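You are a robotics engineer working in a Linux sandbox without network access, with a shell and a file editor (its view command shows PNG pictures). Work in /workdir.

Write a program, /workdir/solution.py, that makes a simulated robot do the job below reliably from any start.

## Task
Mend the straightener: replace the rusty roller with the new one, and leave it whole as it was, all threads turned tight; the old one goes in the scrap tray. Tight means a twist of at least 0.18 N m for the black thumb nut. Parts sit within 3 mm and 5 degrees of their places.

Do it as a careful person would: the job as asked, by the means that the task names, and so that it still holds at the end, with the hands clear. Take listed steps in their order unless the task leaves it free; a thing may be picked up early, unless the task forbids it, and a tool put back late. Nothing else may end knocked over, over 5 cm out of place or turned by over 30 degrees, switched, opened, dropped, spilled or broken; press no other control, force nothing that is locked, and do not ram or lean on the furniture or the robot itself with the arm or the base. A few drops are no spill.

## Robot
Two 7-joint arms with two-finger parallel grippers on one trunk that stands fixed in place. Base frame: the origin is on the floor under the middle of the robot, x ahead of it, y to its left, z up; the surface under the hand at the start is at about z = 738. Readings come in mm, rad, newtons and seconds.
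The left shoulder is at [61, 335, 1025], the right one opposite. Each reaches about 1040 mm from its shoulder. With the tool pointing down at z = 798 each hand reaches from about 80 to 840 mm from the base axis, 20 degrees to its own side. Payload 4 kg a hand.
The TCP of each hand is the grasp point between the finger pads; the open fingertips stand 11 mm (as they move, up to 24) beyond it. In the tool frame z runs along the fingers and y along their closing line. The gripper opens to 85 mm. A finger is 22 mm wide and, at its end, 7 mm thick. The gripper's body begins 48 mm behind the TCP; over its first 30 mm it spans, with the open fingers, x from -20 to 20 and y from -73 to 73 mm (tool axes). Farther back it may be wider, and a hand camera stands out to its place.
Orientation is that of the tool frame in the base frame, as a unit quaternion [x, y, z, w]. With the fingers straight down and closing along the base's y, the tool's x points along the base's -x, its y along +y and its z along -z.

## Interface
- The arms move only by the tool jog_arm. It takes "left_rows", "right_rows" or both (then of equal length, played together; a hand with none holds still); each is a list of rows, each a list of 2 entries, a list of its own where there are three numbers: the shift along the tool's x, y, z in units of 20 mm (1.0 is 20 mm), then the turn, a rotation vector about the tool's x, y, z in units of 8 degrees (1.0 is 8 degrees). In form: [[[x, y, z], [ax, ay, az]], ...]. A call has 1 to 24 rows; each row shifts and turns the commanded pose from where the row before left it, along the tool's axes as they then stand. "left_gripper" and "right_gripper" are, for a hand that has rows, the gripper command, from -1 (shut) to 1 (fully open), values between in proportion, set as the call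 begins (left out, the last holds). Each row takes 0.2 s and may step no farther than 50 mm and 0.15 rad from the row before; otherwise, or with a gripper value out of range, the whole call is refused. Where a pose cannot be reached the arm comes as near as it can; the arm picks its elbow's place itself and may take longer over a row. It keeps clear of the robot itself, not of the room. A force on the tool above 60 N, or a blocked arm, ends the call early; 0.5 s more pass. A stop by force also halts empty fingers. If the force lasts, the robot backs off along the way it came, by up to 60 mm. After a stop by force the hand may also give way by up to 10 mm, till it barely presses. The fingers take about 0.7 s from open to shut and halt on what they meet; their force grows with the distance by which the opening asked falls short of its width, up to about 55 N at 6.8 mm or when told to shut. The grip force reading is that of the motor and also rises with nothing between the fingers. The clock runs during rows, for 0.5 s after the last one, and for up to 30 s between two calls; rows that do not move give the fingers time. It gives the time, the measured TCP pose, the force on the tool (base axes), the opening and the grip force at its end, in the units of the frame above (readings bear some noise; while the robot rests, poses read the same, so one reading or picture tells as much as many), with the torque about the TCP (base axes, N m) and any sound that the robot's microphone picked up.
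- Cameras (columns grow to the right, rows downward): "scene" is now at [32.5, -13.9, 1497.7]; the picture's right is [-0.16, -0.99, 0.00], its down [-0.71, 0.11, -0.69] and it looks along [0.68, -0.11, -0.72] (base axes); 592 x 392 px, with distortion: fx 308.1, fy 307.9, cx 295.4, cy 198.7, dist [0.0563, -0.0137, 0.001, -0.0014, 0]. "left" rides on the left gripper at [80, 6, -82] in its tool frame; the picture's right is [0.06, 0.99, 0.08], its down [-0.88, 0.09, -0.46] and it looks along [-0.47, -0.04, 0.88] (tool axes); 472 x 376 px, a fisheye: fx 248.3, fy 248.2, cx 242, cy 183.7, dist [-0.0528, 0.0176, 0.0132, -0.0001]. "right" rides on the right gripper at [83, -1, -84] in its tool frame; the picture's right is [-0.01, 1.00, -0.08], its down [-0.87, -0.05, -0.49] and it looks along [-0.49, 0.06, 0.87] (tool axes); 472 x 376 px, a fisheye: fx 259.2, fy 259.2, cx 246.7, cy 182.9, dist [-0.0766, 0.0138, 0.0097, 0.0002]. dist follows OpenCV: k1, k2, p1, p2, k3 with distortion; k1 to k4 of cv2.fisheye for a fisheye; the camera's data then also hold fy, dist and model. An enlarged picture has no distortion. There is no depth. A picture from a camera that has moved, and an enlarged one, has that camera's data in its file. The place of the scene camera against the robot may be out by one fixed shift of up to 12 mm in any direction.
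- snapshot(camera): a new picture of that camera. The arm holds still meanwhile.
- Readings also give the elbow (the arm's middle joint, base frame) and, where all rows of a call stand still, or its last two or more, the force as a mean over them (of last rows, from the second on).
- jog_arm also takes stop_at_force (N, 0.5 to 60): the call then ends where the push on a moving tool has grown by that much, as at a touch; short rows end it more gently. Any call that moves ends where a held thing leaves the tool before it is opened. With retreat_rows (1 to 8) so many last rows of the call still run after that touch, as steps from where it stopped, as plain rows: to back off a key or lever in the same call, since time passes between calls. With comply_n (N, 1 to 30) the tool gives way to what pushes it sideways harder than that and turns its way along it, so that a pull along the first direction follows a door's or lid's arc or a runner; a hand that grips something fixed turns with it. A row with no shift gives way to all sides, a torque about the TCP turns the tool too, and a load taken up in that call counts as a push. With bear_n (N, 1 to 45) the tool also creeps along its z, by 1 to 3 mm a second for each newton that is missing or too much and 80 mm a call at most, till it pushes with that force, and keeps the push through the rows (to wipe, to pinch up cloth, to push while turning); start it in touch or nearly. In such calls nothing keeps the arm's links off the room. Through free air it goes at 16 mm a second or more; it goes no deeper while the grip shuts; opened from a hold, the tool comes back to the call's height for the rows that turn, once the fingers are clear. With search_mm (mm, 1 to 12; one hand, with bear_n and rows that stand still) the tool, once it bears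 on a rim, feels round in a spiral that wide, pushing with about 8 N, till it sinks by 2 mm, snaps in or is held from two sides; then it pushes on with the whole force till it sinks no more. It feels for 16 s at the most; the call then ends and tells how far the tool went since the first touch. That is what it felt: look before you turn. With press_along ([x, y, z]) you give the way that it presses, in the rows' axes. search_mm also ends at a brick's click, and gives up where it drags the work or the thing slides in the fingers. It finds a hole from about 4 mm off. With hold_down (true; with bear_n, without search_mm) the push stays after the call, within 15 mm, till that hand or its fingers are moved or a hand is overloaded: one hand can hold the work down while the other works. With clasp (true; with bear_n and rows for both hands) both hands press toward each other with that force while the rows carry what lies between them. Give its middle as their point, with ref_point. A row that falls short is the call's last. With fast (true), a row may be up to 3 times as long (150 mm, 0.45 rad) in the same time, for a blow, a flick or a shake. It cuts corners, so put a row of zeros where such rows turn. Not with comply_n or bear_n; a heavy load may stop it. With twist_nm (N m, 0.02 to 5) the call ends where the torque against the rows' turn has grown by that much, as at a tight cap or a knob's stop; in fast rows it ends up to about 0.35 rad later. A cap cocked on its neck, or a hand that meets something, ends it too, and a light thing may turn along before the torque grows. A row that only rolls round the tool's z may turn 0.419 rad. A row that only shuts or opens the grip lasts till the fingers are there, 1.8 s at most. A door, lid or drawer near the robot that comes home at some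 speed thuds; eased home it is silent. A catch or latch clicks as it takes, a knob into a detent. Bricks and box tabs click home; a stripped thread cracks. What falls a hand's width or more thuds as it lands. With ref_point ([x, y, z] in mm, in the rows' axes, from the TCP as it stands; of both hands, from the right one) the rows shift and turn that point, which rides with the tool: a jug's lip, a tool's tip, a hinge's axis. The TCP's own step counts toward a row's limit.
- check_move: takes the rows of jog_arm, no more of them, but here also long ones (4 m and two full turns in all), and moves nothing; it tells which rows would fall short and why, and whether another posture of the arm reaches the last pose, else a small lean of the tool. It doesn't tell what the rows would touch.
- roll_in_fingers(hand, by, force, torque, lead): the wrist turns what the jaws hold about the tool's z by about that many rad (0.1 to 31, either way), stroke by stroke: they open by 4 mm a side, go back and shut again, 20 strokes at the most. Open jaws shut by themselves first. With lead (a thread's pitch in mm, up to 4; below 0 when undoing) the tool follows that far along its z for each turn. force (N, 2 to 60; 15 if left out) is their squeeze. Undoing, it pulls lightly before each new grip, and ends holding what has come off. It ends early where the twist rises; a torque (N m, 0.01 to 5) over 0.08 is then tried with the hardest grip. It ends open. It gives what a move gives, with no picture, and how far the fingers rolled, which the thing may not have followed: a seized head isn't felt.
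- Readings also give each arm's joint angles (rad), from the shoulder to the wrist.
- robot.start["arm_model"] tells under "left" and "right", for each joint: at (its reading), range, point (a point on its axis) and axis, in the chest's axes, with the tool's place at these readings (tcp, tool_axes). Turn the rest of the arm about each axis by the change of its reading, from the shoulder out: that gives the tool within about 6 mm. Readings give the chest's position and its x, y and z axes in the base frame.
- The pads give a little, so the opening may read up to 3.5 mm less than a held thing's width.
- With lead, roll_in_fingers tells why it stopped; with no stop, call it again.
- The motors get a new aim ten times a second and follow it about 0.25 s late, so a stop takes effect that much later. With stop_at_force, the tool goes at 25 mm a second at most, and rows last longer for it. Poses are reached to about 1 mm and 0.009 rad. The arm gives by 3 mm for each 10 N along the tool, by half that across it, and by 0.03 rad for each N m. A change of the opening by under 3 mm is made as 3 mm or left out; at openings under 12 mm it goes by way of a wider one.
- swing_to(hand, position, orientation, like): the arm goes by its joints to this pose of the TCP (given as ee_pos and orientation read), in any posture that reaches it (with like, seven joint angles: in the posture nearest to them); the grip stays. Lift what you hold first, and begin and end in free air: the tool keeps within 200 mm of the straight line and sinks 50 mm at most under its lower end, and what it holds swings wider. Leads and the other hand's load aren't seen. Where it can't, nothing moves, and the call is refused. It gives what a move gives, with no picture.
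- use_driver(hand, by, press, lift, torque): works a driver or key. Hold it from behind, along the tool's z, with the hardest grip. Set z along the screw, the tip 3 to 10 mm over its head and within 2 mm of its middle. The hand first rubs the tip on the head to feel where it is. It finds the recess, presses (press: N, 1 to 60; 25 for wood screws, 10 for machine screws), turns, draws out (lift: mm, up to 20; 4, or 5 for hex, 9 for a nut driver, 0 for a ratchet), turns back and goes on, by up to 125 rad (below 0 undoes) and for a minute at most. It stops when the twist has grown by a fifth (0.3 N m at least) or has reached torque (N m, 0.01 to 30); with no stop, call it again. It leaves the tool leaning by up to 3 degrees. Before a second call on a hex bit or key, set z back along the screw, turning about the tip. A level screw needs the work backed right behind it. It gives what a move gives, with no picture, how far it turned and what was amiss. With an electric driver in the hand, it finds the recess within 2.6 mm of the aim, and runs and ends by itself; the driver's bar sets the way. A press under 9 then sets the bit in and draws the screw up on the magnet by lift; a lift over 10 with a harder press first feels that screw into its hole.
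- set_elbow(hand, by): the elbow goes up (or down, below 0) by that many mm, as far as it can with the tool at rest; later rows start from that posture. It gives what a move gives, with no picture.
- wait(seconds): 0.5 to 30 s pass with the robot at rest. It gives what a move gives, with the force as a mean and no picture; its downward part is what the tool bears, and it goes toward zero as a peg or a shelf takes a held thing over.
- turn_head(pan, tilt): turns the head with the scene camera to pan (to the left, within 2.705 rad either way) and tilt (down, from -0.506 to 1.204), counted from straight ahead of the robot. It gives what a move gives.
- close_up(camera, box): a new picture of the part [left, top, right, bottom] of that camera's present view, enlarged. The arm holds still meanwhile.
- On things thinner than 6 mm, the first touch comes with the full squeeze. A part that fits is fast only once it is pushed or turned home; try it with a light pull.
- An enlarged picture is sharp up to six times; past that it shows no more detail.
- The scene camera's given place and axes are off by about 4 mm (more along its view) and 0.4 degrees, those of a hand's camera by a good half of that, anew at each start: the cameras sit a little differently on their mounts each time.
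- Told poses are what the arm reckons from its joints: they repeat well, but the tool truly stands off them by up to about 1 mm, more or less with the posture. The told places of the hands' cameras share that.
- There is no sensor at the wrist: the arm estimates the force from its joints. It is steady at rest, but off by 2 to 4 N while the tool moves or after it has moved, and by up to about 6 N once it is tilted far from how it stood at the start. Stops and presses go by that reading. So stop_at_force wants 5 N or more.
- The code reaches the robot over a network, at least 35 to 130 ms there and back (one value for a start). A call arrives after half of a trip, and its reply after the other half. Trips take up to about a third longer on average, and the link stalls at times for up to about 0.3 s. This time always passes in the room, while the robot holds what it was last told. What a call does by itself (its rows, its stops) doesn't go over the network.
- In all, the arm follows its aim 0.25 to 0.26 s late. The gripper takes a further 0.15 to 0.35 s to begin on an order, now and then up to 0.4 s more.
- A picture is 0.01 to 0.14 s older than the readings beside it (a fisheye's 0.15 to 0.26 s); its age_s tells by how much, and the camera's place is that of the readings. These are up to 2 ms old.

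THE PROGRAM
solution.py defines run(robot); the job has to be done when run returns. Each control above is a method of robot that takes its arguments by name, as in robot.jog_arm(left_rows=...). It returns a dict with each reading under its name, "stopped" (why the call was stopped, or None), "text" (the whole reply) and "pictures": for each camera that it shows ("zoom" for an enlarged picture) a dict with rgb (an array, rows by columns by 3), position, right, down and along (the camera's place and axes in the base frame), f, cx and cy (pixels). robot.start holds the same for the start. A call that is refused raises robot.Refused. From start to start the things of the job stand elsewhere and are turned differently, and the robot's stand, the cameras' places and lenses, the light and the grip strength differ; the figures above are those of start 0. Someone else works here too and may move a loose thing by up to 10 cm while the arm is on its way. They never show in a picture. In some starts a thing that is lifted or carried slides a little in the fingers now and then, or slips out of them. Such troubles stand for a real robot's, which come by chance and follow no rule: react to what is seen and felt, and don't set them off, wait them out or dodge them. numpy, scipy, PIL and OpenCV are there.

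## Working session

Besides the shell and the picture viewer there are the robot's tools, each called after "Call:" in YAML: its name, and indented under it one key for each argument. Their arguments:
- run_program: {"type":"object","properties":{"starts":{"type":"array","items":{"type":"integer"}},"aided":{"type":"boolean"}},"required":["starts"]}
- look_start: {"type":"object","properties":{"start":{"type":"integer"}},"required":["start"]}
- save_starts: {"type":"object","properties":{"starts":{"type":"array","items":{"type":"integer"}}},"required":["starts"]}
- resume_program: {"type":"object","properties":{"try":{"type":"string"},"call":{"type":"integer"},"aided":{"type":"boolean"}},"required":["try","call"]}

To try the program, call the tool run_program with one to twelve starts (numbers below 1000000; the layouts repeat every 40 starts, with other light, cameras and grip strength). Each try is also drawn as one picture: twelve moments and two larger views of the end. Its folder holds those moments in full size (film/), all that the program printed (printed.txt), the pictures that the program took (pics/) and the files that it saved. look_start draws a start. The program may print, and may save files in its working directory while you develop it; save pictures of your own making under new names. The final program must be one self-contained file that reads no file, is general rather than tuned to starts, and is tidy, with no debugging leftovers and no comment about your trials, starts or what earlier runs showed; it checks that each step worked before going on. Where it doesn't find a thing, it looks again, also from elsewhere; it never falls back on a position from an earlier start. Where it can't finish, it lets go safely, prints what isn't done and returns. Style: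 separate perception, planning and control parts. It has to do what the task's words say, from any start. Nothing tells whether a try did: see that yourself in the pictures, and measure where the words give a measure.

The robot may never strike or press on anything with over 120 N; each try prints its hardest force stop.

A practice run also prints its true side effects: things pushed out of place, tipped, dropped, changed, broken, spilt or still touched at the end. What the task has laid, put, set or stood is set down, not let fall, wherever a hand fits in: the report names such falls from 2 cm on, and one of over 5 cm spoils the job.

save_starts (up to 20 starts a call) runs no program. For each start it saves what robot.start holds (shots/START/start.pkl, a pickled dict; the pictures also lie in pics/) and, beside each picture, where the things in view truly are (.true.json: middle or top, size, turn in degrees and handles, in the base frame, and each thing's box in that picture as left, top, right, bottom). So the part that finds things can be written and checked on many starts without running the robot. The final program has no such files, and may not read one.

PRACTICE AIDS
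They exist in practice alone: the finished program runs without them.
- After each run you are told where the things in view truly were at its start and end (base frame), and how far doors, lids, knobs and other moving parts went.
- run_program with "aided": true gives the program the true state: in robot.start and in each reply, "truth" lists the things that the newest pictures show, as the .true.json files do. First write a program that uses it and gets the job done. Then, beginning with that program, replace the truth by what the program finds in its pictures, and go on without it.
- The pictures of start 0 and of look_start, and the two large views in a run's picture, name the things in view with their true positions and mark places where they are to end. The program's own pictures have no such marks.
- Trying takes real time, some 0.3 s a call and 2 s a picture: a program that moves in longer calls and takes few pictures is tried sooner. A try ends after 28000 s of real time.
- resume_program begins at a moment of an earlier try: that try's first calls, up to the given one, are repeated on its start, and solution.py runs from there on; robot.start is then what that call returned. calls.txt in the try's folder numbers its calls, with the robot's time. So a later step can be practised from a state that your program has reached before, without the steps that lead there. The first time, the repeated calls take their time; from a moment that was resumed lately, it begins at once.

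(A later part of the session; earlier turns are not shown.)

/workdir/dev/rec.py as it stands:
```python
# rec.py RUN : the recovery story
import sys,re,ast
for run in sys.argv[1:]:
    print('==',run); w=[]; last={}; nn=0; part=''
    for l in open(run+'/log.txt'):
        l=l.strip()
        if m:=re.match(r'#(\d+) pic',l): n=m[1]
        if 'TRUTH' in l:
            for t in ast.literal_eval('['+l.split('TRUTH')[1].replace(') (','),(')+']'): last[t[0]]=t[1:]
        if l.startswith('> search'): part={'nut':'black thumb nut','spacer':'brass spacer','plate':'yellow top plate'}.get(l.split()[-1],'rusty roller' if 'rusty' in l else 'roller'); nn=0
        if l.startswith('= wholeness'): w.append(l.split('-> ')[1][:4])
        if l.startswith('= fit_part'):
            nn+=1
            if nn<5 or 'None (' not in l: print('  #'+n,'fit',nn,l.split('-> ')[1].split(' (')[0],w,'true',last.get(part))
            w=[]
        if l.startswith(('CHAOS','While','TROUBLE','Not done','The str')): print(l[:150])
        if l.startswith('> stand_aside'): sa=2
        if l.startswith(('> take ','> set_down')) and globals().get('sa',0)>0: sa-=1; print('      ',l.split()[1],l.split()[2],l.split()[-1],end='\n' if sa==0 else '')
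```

Call:
run_program:
  starts: [17,18,19,20,21,22,23,24]
  aided: true

```text
start 17: the program ran to its end; ended at 422 s after 208 calls; force stops 0; side effects: st nut0 was dropped, not set down; picture: runs/020_start17/film.png
truly, at the start (base frame, mm): roller middle [637.0, -57.0, 750.0], turned -85.0 degrees; roller middle [690.0, -45.0, 779.0], turned -77.0 degrees; roller middle [702.0, -96.0, 779.0], turned -77.0 degrees; yellow top plate middle [709.0, -67.0, 802.0], turned -77.0 degrees; black thumb nut middle [691.0, 10.0, 816.0], turned -176.0 degrees; black thumb nut middle [728.0, -145.0, 817.0], turned -45.0 degrees; scrap top [592.0, 158.0, 746.0], turned -81.0 degrees; scrap tray middle [592.0, 158.0, 757.0], turned -81.0 degrees
truly, at the end (base frame, mm): roller middle [637.0, -57.0, 750.0], turned -85.0 degrees; roller middle [690.0, -45.0, 779.0], turned -77.0 degrees; brass spacer middle [690.0, -45.0, 791.0], turned -77.0 degrees; roller middle [702.0, -96.0, 779.0], turned -77.0 degrees; yellow top plate middle [710.0, -67.0, 802.0], turned -77.0 degrees; black thumb nut middle [579.0, 24.0, 751.0], turned -86.0 degrees; black thumb nut middle [728.0, -145.0, 817.0], turned -45.0 degrees; scrap top [592.0, 158.0, 746.0], turned -81.0 degrees
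CHAOS drop first thumb nut at 0.55 [576. -20. 854.]
While trying to take the first thumb nut off: dropped
While trying to take the first thumb nut off: the first thumb nut is not in the fingers
While trying to take the first thumb nut off: the first thumb nut is not in the fingers
While trying to take the first thumb nut off: the first thumb nut is not in the fingers
While trying to take the first thumb nut off: the first thumb nut is not in the fingers
While trying to take the first thumb nut off: the first thumb nut is not in the fingers
While trying to take the first thumb nut off: the first thumb nut is not in the fingers
Not done: take the first thumb nut off; take the second thumb nut off; take the top plate off; find the rusty roller; find the new roller; take its spacer off; put the rusty roller in the scrap tray; put the new roller on; put the spacer on; put the top plate on; screw the first thumb nut tight; screw the second thumb nut tight

start 18: the program ran to its end; ended at 386 s after 196 calls; force stops 0; side effects: st bar was dropped, not set down; picture: runs/020_start18/film.png
truly, at the start (base frame, mm): roller middle [614.0, -153.0, 754.0], turned 134.0 degrees; roller middle [577.0, -7.0, 784.0], turned -86.0 degrees; yellow top plate middle [589.0, 20.0, 807.0], turned -86.0 degrees; black thumb nut middle [584.0, 100.0, 821.0], turned -150.0 degrees; black thumb nut middle [594.0, -60.0, 821.0], turned 70.0 degrees; rusty roller middle [574.0, 45.0, 784.0], turned -86.0 degrees; scrap top [695.0, 267.0, 751.0], turned -44.0 degrees; scrap tray middle [695.0, 267.0, 761.0], turned -44.0 degrees; leaflet middle [759.0, -80.0, 875.0], turned -85.0 degrees
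truly, at the end (base frame, mm): 
CHAOS drop top plate at 0.77 [492.  13. 857.]
While trying to take the top plate off: dropped
CHAOS drop spacer at 0.38 [492.  34. 857.]
While trying to take its spacer off: dropped
While trying to put the rusty roller in the scrap tray: the fingers find no room for the rusty roller
While trying to put the rusty roller in the scrap tray: the fingers find no room for the rusty roller
While trying to put the rusty roller in the scrap tray: the fingers find no room for the rusty roller
While trying to put the rusty roller in the scrap tray: the fingers find no room for the rusty roller
While trying to put the rusty roller in the scrap tray: the fingers find no room for the rusty roller
While trying to put the rusty roller in the scrap tray: the fingers find no room for the rusty roller
While trying to put the rusty roller in the scrap tray: the fingers find no room for the rusty roller
Not done: put the rusty roller in the scrap tray; put the new roller on; put the spacer on; put the top plate on; screw the first thumb nut tight; screw the second thumb nut tight

start 19: the program ran to its end; ended at 1290 s after 613 calls; force stops 0; side effects: st rusty on the floor; st nut0 was dropped, not set down; picture: runs/020_start19/film.png
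truly, at the start (base frame, mm): roller middle [541.0, -426.0, 749.0], turned 114.0 degrees; roller middle [692.0, -201.0, 783.0], turned -98.0 degrees; brass spacer middle [692.0, -201.0, 797.0], turned -98.0 degrees; yellow top plate middle [712.0, -174.0, 809.0], turned -98.0 degrees; black thumb nut middle [724.0, -83.0, 827.0], turned -63.0 degrees; black thumb nut middle [699.0, -264.0, 826.0], turned -6.0 degrees; rusty roller middle [700.0, -142.0, 783.0], turned -98.0 degrees; scrap top [639.0, 95.0, 745.0], turned -119.0 degrees; scrap tray middle [639.0, 95.0, 755.0], turned -119.0 degrees
truly, at the end (base frame, mm): 
CHAOS drop first thumb nut at 0.74 [563. -60. 863.]
While trying to take the first thumb nut off: dropped
CHAOS drop spacer at 0.62 [ 568. -122.  863.]
While trying to take its spacer off: dropped
CHAOS drop rusty roller at 0.74 [635.  12. 863.]
While trying to put the rusty roller in the scrap tray: dropped
While trying to put the rusty roller in the scrap tray: the rusty roller is not seen
While trying to put the rusty roller in the scrap tray: the rusty roller is not seen
While trying to put the rusty roller in the scrap tray: the rusty roller is not seen
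While trying to put the rusty roller in the scrap tray: the rusty roller is not seen
While trying to put the rusty roller in the scrap tray: the rusty roller is not seen
While trying to put the rusty roller in the scrap tray: the rusty roller is not seen
Not done: put the rusty roller in the scrap tray; put the new roller on; put the spacer on; put the top plate on; screw the first thumb nut tight; screw the second thumb nut tight

start 20: the program ran to its end; ended at 969 s after 535 calls; force stops 0; side effects: none; picture: runs/020_start20/film.png
truly, at the start (base frame, mm): roller middle [534.0, -225.0, 751.0], turned -147.0 degrees; roller middle [621.0, -79.0, 784.0], turned -99.0 degrees; roller middle [612.0, -137.0, 784.0], turned -99.0 degrees; brass spacer middle [612.0, -137.0, 797.0], turned -99.0 degrees; yellow top plate middle [631.0, -110.0, 809.0], turned -99.0 degrees; black thumb nut middle [646.0, -23.0, 824.0], turned -99.0 degrees; black thumb nut middle [617.0, -198.0, 825.0], turned 47.0 degrees; scrap top [666.0, 192.0, 747.0], turned -85.0 degrees; scrap tray middle [666.0, 192.0, 757.0], turned -85.0 degrees; leaflet middle [823.0, -235.0, 868.0], turned -80.0 degrees
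truly, at the end (base frame, mm): roller middle [655.0, -56.0, 784.0], turned -99.0 degrees; roller middle [534.0, -225.0, 751.0], turned -147.0 degrees; brass spacer middle [646.0, -113.0, 797.0], turned -99.0 degrees; roller middle [636.0, -170.0, 784.0], turned -99.0 degrees; roller middle [621.0, -79.0, 784.0], turned -99.0 degrees; brass spacer middle [621.0, -79.0, 797.0], turned -99.0 degrees; roller middle [612.0, -137.0, 784.0], turned -99.0 degrees; brass spacer middle [612.0, -137.0, 797.0], turned -99.0 degrees; yellow top plate middle [495.0, -132.0, 749.0], turned 81.0 degrees; black thumb nut middle [406.0, -163.0, 752.0], turned -169.0 degrees; black thumb nut middle [331.0, -163.0, 752.0], turned -87.0 degrees; rusty roller middle [646.0, -113.0, 784.0], turned -99.0 degrees; scrap top [666.0, 192.0, 747.0], turned -85.0 degrees
CHAOS drop first thumb nut at 0.82 [472.   6. 863.]
While trying to take the first thumb nut off: dropped
CHAOS drop second thumb nut at 0.89 [ 363. -167.  864.]
While trying to take the second thumb nut off: dropped
While trying to take the top plate off: stopped in row 4 (right hand): the held thing left the tool; the commanded pose is now the measured one
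CHAOS drop top plate at 0.31 [ 529. -101.  863.]
While trying to take the top plate off: dropped
While trying to take the top plate off: stopped in row 3 (right hand): the held thing left the tool; the commanded pose is now the measured one
While trying to take the top plate off: the top plate does not stand up
While trying to take the top plate off: the top plate does not stand up
While trying to take the top plate off: the top plate does not stand up
While trying to take the top plate off: stopped in row 3 (right hand): the held thing left the tool; the commanded pose is now the measured one
Not done: take the top plate off; find the rusty roller; find the new roller; take its spacer off; put the rusty roller in the scrap tray; put the new roller on; put the spacer on; put the top plate on; screw the first thumb nut tight; screw the second thumb nut tight

start 21: the program ran to its end; ended at 569 s after 279 calls; force stops 0; side effects: st nut1 was dropped, not set down; picture: runs/020_start21/film.png
truly, at the start (base frame, mm): roller middle [578.0, -167.0, 742.0], turned -108.0 degrees; roller middle [674.0, 1.0, 775.0], turned -78.0 degrees; roller middle [685.0, -55.0, 775.0], turned -78.0 degrees; yellow top plate middle [694.0, -24.0, 799.0], turned -78.0 degrees; black thumb nut middle [676.0, 61.0, 814.0], turned -78.0 degrees; black thumb nut middle [711.0, -109.0, 814.0], turned -78.0 degrees; scrap top [559.0, 150.0, 739.0], turned -99.0 degrees; scrap tray middle [559.0, 150.0, 749.0], turned -99.0 degrees
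truly, at the end (base frame, mm): roller middle [578.0, -167.0, 742.0], turned -108.0 degrees; roller middle [708.0, -21.0, 775.0], turned -78.0 degrees; roller middle [720.0, -76.0, 775.0], turned -78.0 degrees; roller middle [674.0, 1.0, 775.0], turned -78.0 degrees; brass spacer middle [674.0, 1.0, 787.0], turned -78.0 degrees; roller middle [685.0, -55.0, 775.0], turned -78.0 degrees; brass spacer middle [685.0, -55.0, 787.0], turned -78.0 degrees; yellow top plate middle [694.0, -24.0, 799.0], turned -78.0 degrees; black thumb nut middle [516.0, 31.0, 744.0], turned 131.0 degrees; black thumb nut middle [616.0, -119.0, 746.0], turned -36.0 degrees; rusty roller middle [697.0, 34.0, 775.0], turned -78.0 degrees; scrap top [559.0, 150.0, 739.0], turned -99.0 degrees
CHAOS drop first thumb nut at 0.76 [516.  28. 852.]
While trying to take the first thumb nut off: dropped
CHAOS drop second thumb nut at 0.41 [ 625. -127.  853.]
While trying to take the second thumb nut off: dropped
While trying to take the second thumb nut off: the second thumb nut is not in the fingers
While trying to take the second thumb nut off: the second thumb nut is not in the fingers
While trying to take the second thumb nut off: the second thumb nut is not in the fingers
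While trying to take the second thumb nut off: the second thumb nut is not in the fingers
While trying to take the second thumb nut off: the second thumb nut is not in the fingers
While trying to take the second thumb nut off: the second thumb nut is not in the fingers
Not done: take the second thumb nut off; take the top plate off; find the rusty roller; find the new roller; take its spacer off; put the rusty roller in the scrap tray; put the new roller on; put the spacer on; put the top plate on; screw the first thumb nut tight; screw the second thumb nut tight

start 22: the program ran to its end; ended at 921 s after 429 calls; force stops 0; side effects: none; picture: runs/020_start22/film.png
truly, at the start (base frame, mm): roller middle [669.0, -225.0, 754.0], turned 180.0 degrees; roller middle [662.0, -48.0, 786.0], turned -90.0 degrees; roller middle [661.0, -105.0, 786.0], turned -90.0 degrees; yellow top plate middle [676.0, -77.0, 811.0], turned -90.0 degrees; black thumb nut middle [677.0, 11.0, 826.0], turned -90.0 degrees; black thumb nut middle [676.0, -164.0, 827.0], turned -145.0 degrees; scrap top [635.0, 154.0, 750.0], turned -36.0 degrees; scrap tray middle [635.0, 154.0, 761.0], turned -36.0 degrees
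truly, at the end (base frame, mm): roller middle [669.0, -225.0, 754.0], turned 180.0 degrees; roller middle [662.0, -48.0, 786.0], turned -90.0 degrees; brass spacer middle [662.0, -48.0, 799.0], turned -90.0 degrees; roller middle [661.0, -105.0, 786.0], turned -90.0 degrees; brass spacer middle [661.0, -105.0, 799.0], turned -90.0 degrees; yellow top plate middle [676.0, -77.0, 811.0], turned -90.0 degrees; black thumb nut middle [461.0, 11.0, 756.0], turned -124.0 degrees; black thumb nut middle [455.0, -124.0, 759.0], turned 66.0 degrees; scrap top [635.0, 154.0, 750.0], turned -36.0 degrees
CHAOS drop second thumb nut at 0.59 [ 548. -163.  866.]
While trying to take the second thumb nut off: dropped
While trying to take the second thumb nut off: the second thumb nut is not seen
While trying to take the second thumb nut off: the second thumb nut is not in the fingers
While trying to take the second thumb nut off: the second thumb nut is not in the fingers
While trying to take the second thumb nut off: the second thumb nut is not in the fingers
While trying to take the second thumb nut off: the second thumb nut is not in the fingers
While trying to take the second thumb nut off: the second thumb nut is not in the fingers
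Not done: take the second thumb nut off; take the top plate off; find the rusty roller; find the new roller; take its spacer off; put the rusty roller in the scrap tray; put the new roller on; put the spacer on; put the top plate on; screw the first thumb nut tight; screw the second thumb nut tight

start 23: the program ran to its end; ended at 1047 s after 502 calls; force stops 0; side effects: st nut0 was dropped, not set down; picture: runs/020_start23/film.png
truly, at the start (base frame, mm): roller middle [618.0, -96.0, 740.0], turned 40.0 degrees; roller middle [700.0, -118.0, 774.0], turned -101.0 degrees; brass spacer middle [700.0, -118.0, 787.0], turned -101.0 degrees; roller middle [689.0, -176.0, 774.0], turned -101.0 degrees; brass spacer middle [689.0, -176.0, 787.0], turned -101.0 degrees; yellow top plate middle [710.0, -150.0, 800.0], turned -101.0 degrees; black thumb nut middle [727.0, -60.0, 817.0], turned 134.0 degrees; black thumb nut middle [692.0, -239.0, 815.0], turned -101.0 degrees; scrap top [853.0, 89.0, 736.0], turned -123.0 degrees; scrap tray middle [853.0, 89.0, 747.0], turned -123.0 degrees
truly, at the end (base frame, mm): roller middle [618.0, -96.0, 740.0], turned 40.0 degrees; roller middle [700.0, -118.0, 774.0], turned -101.0 degrees; brass spacer middle [700.0, -118.0, 787.0], turned -101.0 degrees; roller middle [689.0, -176.0, 774.0], turned -101.0 degrees; brass spacer middle [689.0, -176.0, 787.0], turned -101.0 degrees; yellow top plate middle [710.0, -150.0, 800.0], turned -101.0 degrees; black thumb nut middle [660.0, -41.0, 741.0], turned -1.0 degrees; black thumb nut middle [465.0, -137.0, 745.0], turned 147.0 degrees; scrap top [853.0, 89.0, 736.0], turned -123.0 degrees
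CHAOS drop first thumb nut at 0.30 [662. -47. 855.]
While trying to take the first thumb nut off: dropped
CHAOS drop second thumb nut at 0.06 [ 680. -237.  855.]
While trying to take the second thumb nut off: dropped
While trying to take the second thumb nut off: the second thumb nut is not seen
While trying to take the second thumb nut off: the second thumb nut is not in the fingers
While trying to take the second thumb nut off: the second thumb nut is not in the fingers
While trying to take the second thumb nut off: the second thumb nut is not in the fingers
While trying to take the second thumb nut off: the second thumb nut is not in the fingers
While trying to take the second thumb nut off: the second thumb nut is not in the fingers
Not done: take the second thumb nut off; take the top plate off; find the rusty roller; find the new roller; take its spacer off; put the rusty roller in the scrap tray; put the new roller on; put the spacer on; put the top plate on; screw the first thumb nut tight; screw the second thumb nut tight

start 24: the program ran to its end; ended at 672 s after 318 calls; force stops 0; side effects: st nut0 was dropped, not set down; picture: runs/020_start24/film.png
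truly, at the start (base frame, mm): roller middle [536.0, -183.0, 747.0], turned -128.0 degrees; roller middle [621.0, -50.0, 778.0], turned -92.0 degrees; roller middle [619.0, -104.0, 778.0], turned -92.0 degrees; yellow top plate middle [634.0, -78.0, 802.0], turned -92.0 degrees; black thumb nut middle [636.0, 6.0, 816.0], turned -92.0 degrees; black thumb nut middle [631.0, -161.0, 816.0], turned -92.0 degrees; scrap top [544.0, 118.0, 744.0], turned -66.0 degrees; scrap tray middle [544.0, 118.0, 755.0], turned -66.0 degrees; leaflet middle [812.0, -181.0, 883.0], turned -93.0 degrees
truly, at the end (base frame, mm): roller middle [536.0, -183.0, 747.0], turned -128.0 degrees; roller middle [621.0, -50.0, 778.0], turned -92.0 degrees; brass spacer middle [621.0, -50.0, 790.0], turned -92.0 degrees; roller middle [619.0, -104.0, 778.0], turned -92.0 degrees; brass spacer middle [619.0, -104.0, 790.0], turned -92.0 degrees; yellow top plate middle [634.0, -78.0, 802.0], turned -92.0 degrees; black thumb nut middle [513.0, 19.0, 752.0], turned 58.0 degrees; black thumb nut middle [631.0, -161.0, 816.0], turned -92.0 degrees; scrap top [544.0, 118.0, 744.0], turned -66.0 degrees
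CHAOS drop first thumb nut at 0.50 [528.   8. 854.]
While trying to take the first thumb nut off: dropped
While trying to take the first thumb nut off: the first thumb nut is not seen
While trying to take the first thumb nut off: the first thumb nut is not in the fingers
While trying to take the first thumb nut off: the first thumb nut is not in the fingers
While trying to take the first thumb nut off: the first thumb nut is not in the fingers
While trying to take the first thumb nut off: the first thumb nut is not in the fingers
While trying to take the first thumb nut off: the first thumb nut is not in the fingers
Not done: take the first thumb nut off; take the second thumb nut off; take the top plate off; find the rusty roller; find the new roller; take its spacer off; put the rusty roller in the scrap tray; put the new roller on; put the spacer on; put the top plate on; screw the first thumb nut tight; screw the second thumb nut tight
```

```bash
cd /workdir; python dev/rec.py runs/020_start* | grep -v -E "^While|^Not done" | cut -c1-150 | awk '/^==/{n=0} {n++} n<=13' | sed 's/,None//; s/ P(/ /' 
```

```text
== runs/020_start17
CHAOS drop first thumb nut at 0.55 [576. -20. 854.]
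  #151 fit 1 [636.76 -47.02 814.55],tilt 11 to 92) ['0.53', '0.93', '0.29', '0.08', '0.01', '-0.0', '0.09', '0.21', '0.02', '0.38', '0.02', '-0
       take right S(92,0)While trying to take the first thumb nut off: the first thumb nut is not in the fingers
       take right S(25,0)While trying to take the first thumb nut off: the first thumb nut is not in the fingers
       take right S(25,0)While trying to take the first thumb nut off: the first thumb nut is not in the fingers
       take right S(25,0)While trying to take the first thumb nut off: the first thumb nut is not in the fingers
       take right S(25,0)While trying to take the first thumb nut off: the first thumb nut is not in the fingers
       take right S(25,0)While trying to take the first thumb nut off: the first thumb nut is not in the fingers
== runs/020_start18
       set_down right S(53,0)
CHAOS drop top plate at 0.77 [492.  13. 857.]
  #140 fit 1 [490.09  15.4  745.84],-86.8) [] true ((492.0, 15.0, 752.0), -87.0, 0)
  #155 fit 1 [ 610.23 -155.99  750.18],tilt 18 to 60) ['0.91', '0.43', '0.29', '0.00', '0.50', '0.15', '0.11', '-0.0', '-0.0', '-0.0', '0.13', 
CHAOS drop spacer at 0.38 [492.  34. 857.]
  #182 fit 1 [530.2   38.18 748.16],tilt 16 to -8) ['0.77', '0.44', '0.58', '0.23', '0.25', '0.25', '0.14', '0.25', '0.40', '0.32', '0.33', '0.
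       take right S(-8,0)       set_down right S(-9,16)
== runs/020_start19
CHAOS drop first thumb nut at 0.74 [563. -60. 863.]
  #102 fit 1 [562.76 -59.02 739.91]) ['0.63', '0.11', '0.03', '0.13', '0.16', '0.21', '-0.0', '0.26', '0.01', '-0.0', '0.04', '0.01', '0.10', '
  #189 fit 1 None ['0.42', '0.36', '0.00', '0.01', '0.00', '0.00', '0.10', '0.01', '0.29', '0.04', '0.03', '0.08', '0.07', '0.18', '0.06', '0.06', '0.
  #198 fit 2 [ 535.79 -426.48  744.8 ],tilt 18 to 31) ['0.88', '0.39', '-0.0', '0.24', '0.00', '-0.0', '0.10', '0.02', '0.30', '0.02', '0.11', 
CHAOS drop spacer at 0.62 [ 568. -122.  863.]
  #226 fit 1 [ 572.14 -105.27  742.45],tilt 15 to -22) ['0.79', '0.37', '0.56', '0.20', '0.21', '0.57', '0.10', '0.16', '0.24', '0.03', '0.24',
       take right S(-22,0)       set_down right S(-40,15)
CHAOS drop rusty roller at 0.74 [635.  12. 863.]
  #297 fit 1 None ['0.55', '0.09', '0.14', '0.06', '0.00', '0.18', '0.06', '0.15', '0.17', '0.13', '0.18', '0.13', '0.32', '0.11', '0.23', '0.21', '0.
  #347 fit 1 None ['0.24', '0.26', '-0.0', '0.02', '0.17', '0.17', '0.03', '0.05', '0.33', '0.25', '0.32', '0.10', '0.06', '0.16', '0.16', '0.06', '0.
  #361 fit 2 None ['0.05', '0.28', '0.14', '0.06', '-0.0', '0.02', '0.03', '-0.0', '0.06', '0.09', '0.06', '0.03', '0.03', '0.03', '-0.0', '0.00', '0.
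  #390 fit 1 None ['0.27', '0.14', '0.19', '0.09', '0.09', '0.24', '-0.0', '0.12', '0.07', '0.09', '0.07', '0.11', '0.18', '0.04', '-0.1', '0.12', '0.
== runs/020_start20
CHAOS drop first thumb nut at 0.82 [472.   6. 863.]
  #97 fit 1 [469.4   13.42 755.5 ],tilt 90 to 98) ['0.31', '0.25', '0.21', '0.05', '-0.0', '0.22', '0.00', '0.05', '0.24', '0.02', '0.05', '-0.
       take right S(-82,30)       set_down right S(26,-33)
CHAOS drop second thumb nut at 0.89 [ 363. -167.  864.]
  #186 fit 1 None ['0.71', '0.42', '0.76', '0.01', '0.03', '0.31', '-0.0', '0.30', '-0.0', '0.03', '0.01', '0.23', '0.01', '0.24', '0.22', '0.22', '0.
  #192 fit 2 [ 358.16 -166.14  747.85],tilt 46 to 164) ['0.46', '0.40'] true ((353.0, -164.0, 755.0), -126.0, 47)
       take right S(-16,0)       set_down right S(32,-32)
  #232 fit 1 [545.56 -85.99 742.8 ],-100.19) [] true ((547.0, -86.0, 749.0), -100.0, 0)
       take right S(80,0)       set_down right S(81,0)
CHAOS drop top plate at 0.31 [ 529. -101.  863.]
  #260 fit 1 [528.57 -98.85 742.8 ],-100.33) [] true ((530.0, -99.0, 749.0), -100.0, 0)
       take right S(80,0)       set_down right S(81,0)
== runs/020_start21
       set_down right S(41,9)
CHAOS drop first thumb nut at 0.76 [516.  28. 852.]
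  #133 fit 1 [516.91  30.83 734.21]) ['0.63', '-0.0', '0.02', '0.27', '0.27', '0.19', '0.09', '0.03', '0.18', '0.18', '0.02', '0.16', '0.03', '
CHAOS drop second thumb nut at 0.41 [ 625. -127.  853.]
  #216 fit 1 None ['0.35', '0.55', '0.14', '0.08', '-0.0', '0.23', '0.12', '0.13', '0.13', '0.25', '0.08', '0.19', '0.04', '0.13', '0.29', '0.20', '0.
  #222 fit 2 [ 580.13 -155.75  811.68],tilt 12 to 82) ['0.87', '-0.0'] true ((616.0, -119.0, 746.0), -36.0, 47)
       take right S(82,0)While trying to take the second thumb nut off: the second thumb nut is not in the fingers
       take right S(18,0)While trying to take the second thumb nut off: the second thumb nut is not in the fingers
       take right S(17,0)While trying to take the second thumb nut off: the second thumb nut is not in the fingers
       take right S(17,0)While trying to take the second thumb nut off: the second thumb nut is not in the fingers
       take right S(17,0)While trying to take the second thumb nut off: the second thumb nut is not in the fingers
       take right S(17,0)While trying to take the second thumb nut off: the second thumb nut is not in the fingers
== runs/020_start22
       set_down right S(40,3)
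CHAOS drop second thumb nut at 0.59 [ 548. -163.  866.]
  #209 fit 1 None ['0.19', '0.30', '0.91', '0.25', '0.19', '0.12', '0.23', '0.22', '0.26', '0.07', '0.35', '0.05', '0.34', '0.05', '0.10', '0.01', '0.
  #215 fit 2 None ['0.40', '0.32'] true ((455.0, -124.0, 759.0), 66.0, 90)
  #224 fit 3 None ['0.93', '0.00', '0.26', '0.13', '0.17', '0.10', '0.09', '0.25', '0.13', '0.12', '0.13', '0.17', '0.02', '0.13', '0.10', '0.06', '0.
  #230 fit 4 None ['-0.0', '-0.0'] true ((455.0, -124.0, 759.0), 66.0, 90)
  #366 fit 1 None ['0.06', '0.19', '0.24', '0.18', '0.24', '0.14', '0.02', '0.17', '0.17', '0.17', '0.18', '0.14', '0.06', '0.03', '-0.0', '0.02', '0.
  #372 fit 2 None ['0.40', '0.31'] true ((455.0, -124.0, 759.0), 66.0, 90)
  #381 fit 3 [ 669.22 -215.13  822.77],tilt 11 to 81) ['0.91', '0.00', '0.22', '0.17', '0.21', '0.05', '0.13', '0.16', '0.13', '0.08', '0.14', 
       take right S(81,-5)While trying to take the second thumb nut off: the second thumb nut is not in the fingers
       take right S(10,0)While trying to take the second thumb nut off: the second thumb nut is not in the fingers
       take right S(10,0)While trying to take the second thumb nut off: the second thumb nut is not in the fingers
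== runs/020_start23
       set_down right S(34,6)
CHAOS drop first thumb nut at 0.30 [662. -47. 855.]
  #133 fit 1 None ['0.90', '0.68', '0.04', '0.00', '0.04', '0.15', '0.15', '0.12', '0.10', '0.05', '0.19', '-0.0', '0.04', '0.02', '0.22', '0.03', '0.
  #139 fit 2 [659.88 -40.47 731.94]) ['0.42', '0.47'] true ((660.0, -41.0, 741.0), -1.0, 0)
CHAOS drop second thumb nut at 0.06 [ 680. -237.  855.]
  #234 fit 1 None ['0.58', '0.11', '0.02', '0.07', '0.04', '0.28', '0.05', '0.07', '0.29', '0.02', '0.23', '0.07', '0.02', '0.23', '0.14', '0.02', '0.
  #240 fit 2 None ['0.09', '0.27'] true ((465.0, -137.0, 745.0), 147.0, 90)
  #249 fit 3 None ['0.04', '0.19', '0.29', '0.18', '0.04', '0.05', '0.02', '0.03', '0.08', '0.00', '-0.0', '-0.0', '-0.0', '-0.0', '-0.0', '0.01', '-0
  #255 fit 4 None ['-0.0', '-0.0'] true ((465.0, -137.0, 745.0), 147.0, 90)
  #380 fit 1 None ['0.58', '0.12', '0.31', '0.04', '0.04', '0.13', '0.06', '0.26', '0.09', '0.06', '0.23', '0.12', '0.02', '0.24', '0.24', '0.07', '0.
  #386 fit 2 None ['0.11', '0.05'] true ((465.0, -137.0, 745.0), 147.0, 90)
  #395 fit 3 None ['0.02', '0.10', '0.30', '0.06', '0.02', '0.04', '0.06', '0.00', '0.08', '0.03', '0.00', '-0.0', '0.06', '0.01', '-0.0', '0.27', '-0
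== runs/020_start24
       set_down right S(43,0)
CHAOS drop first thumb nut at 0.50 [528.   8. 854.]
  #116 fit 1 None ['0.33', '0.23', '0.05', '0.19', '0.15', '0.07', '0.13', '-0.0', '0.06', '0.54', '0.21', '0.16', '0.12', '0.07', '0.00', '-0.0', '0.
  #122 fit 2 None ['0.31', '0.33'] true ((513.0, 19.0, 752.0), 58.0, 90)
  #131 fit 3 None ['0.41', '0.35', '0.25', '0.34', '0.11', '0.25', '0.09', '0.33', '0.04', '0.08', '0.17', '-0.0', '0.02', '0.14', '0.12', '0.25', '0.
  #137 fit 4 None ['0.07', '-0.0'] true ((513.0, 19.0, 752.0), 58.0, 90)
  #262 fit 1 None ['0.16', '0.09', '0.17', '0.18', '0.23', '0.18', '0.18', '0.19', '0.16', '0.14', '0.16', '0.16', '0.19', '0.15', '0.19', '0.21', '-0
  #271 fit 2 [ 545.47 -175.15  802.16],tilt 17 to 54) ['0.39', '0.53', '0.31', '0.01', '0.11', '0.29', '0.10', '0.03', '0.14', '0.04', '-0.0', 
       take right S(54,0)While trying to take the first thumb nut off: the first thumb nut is not in the fingers
       take right S(17,0)While trying to take the first thumb nut off: the first thumb nut is not in the fingers
       take right S(17,0)While trying to take the first thumb nut off: the first thumb nut is not in the fingers
       take right S(17,0)While trying to take the first thumb nut off: the first thumb nut is not in the fingers
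```

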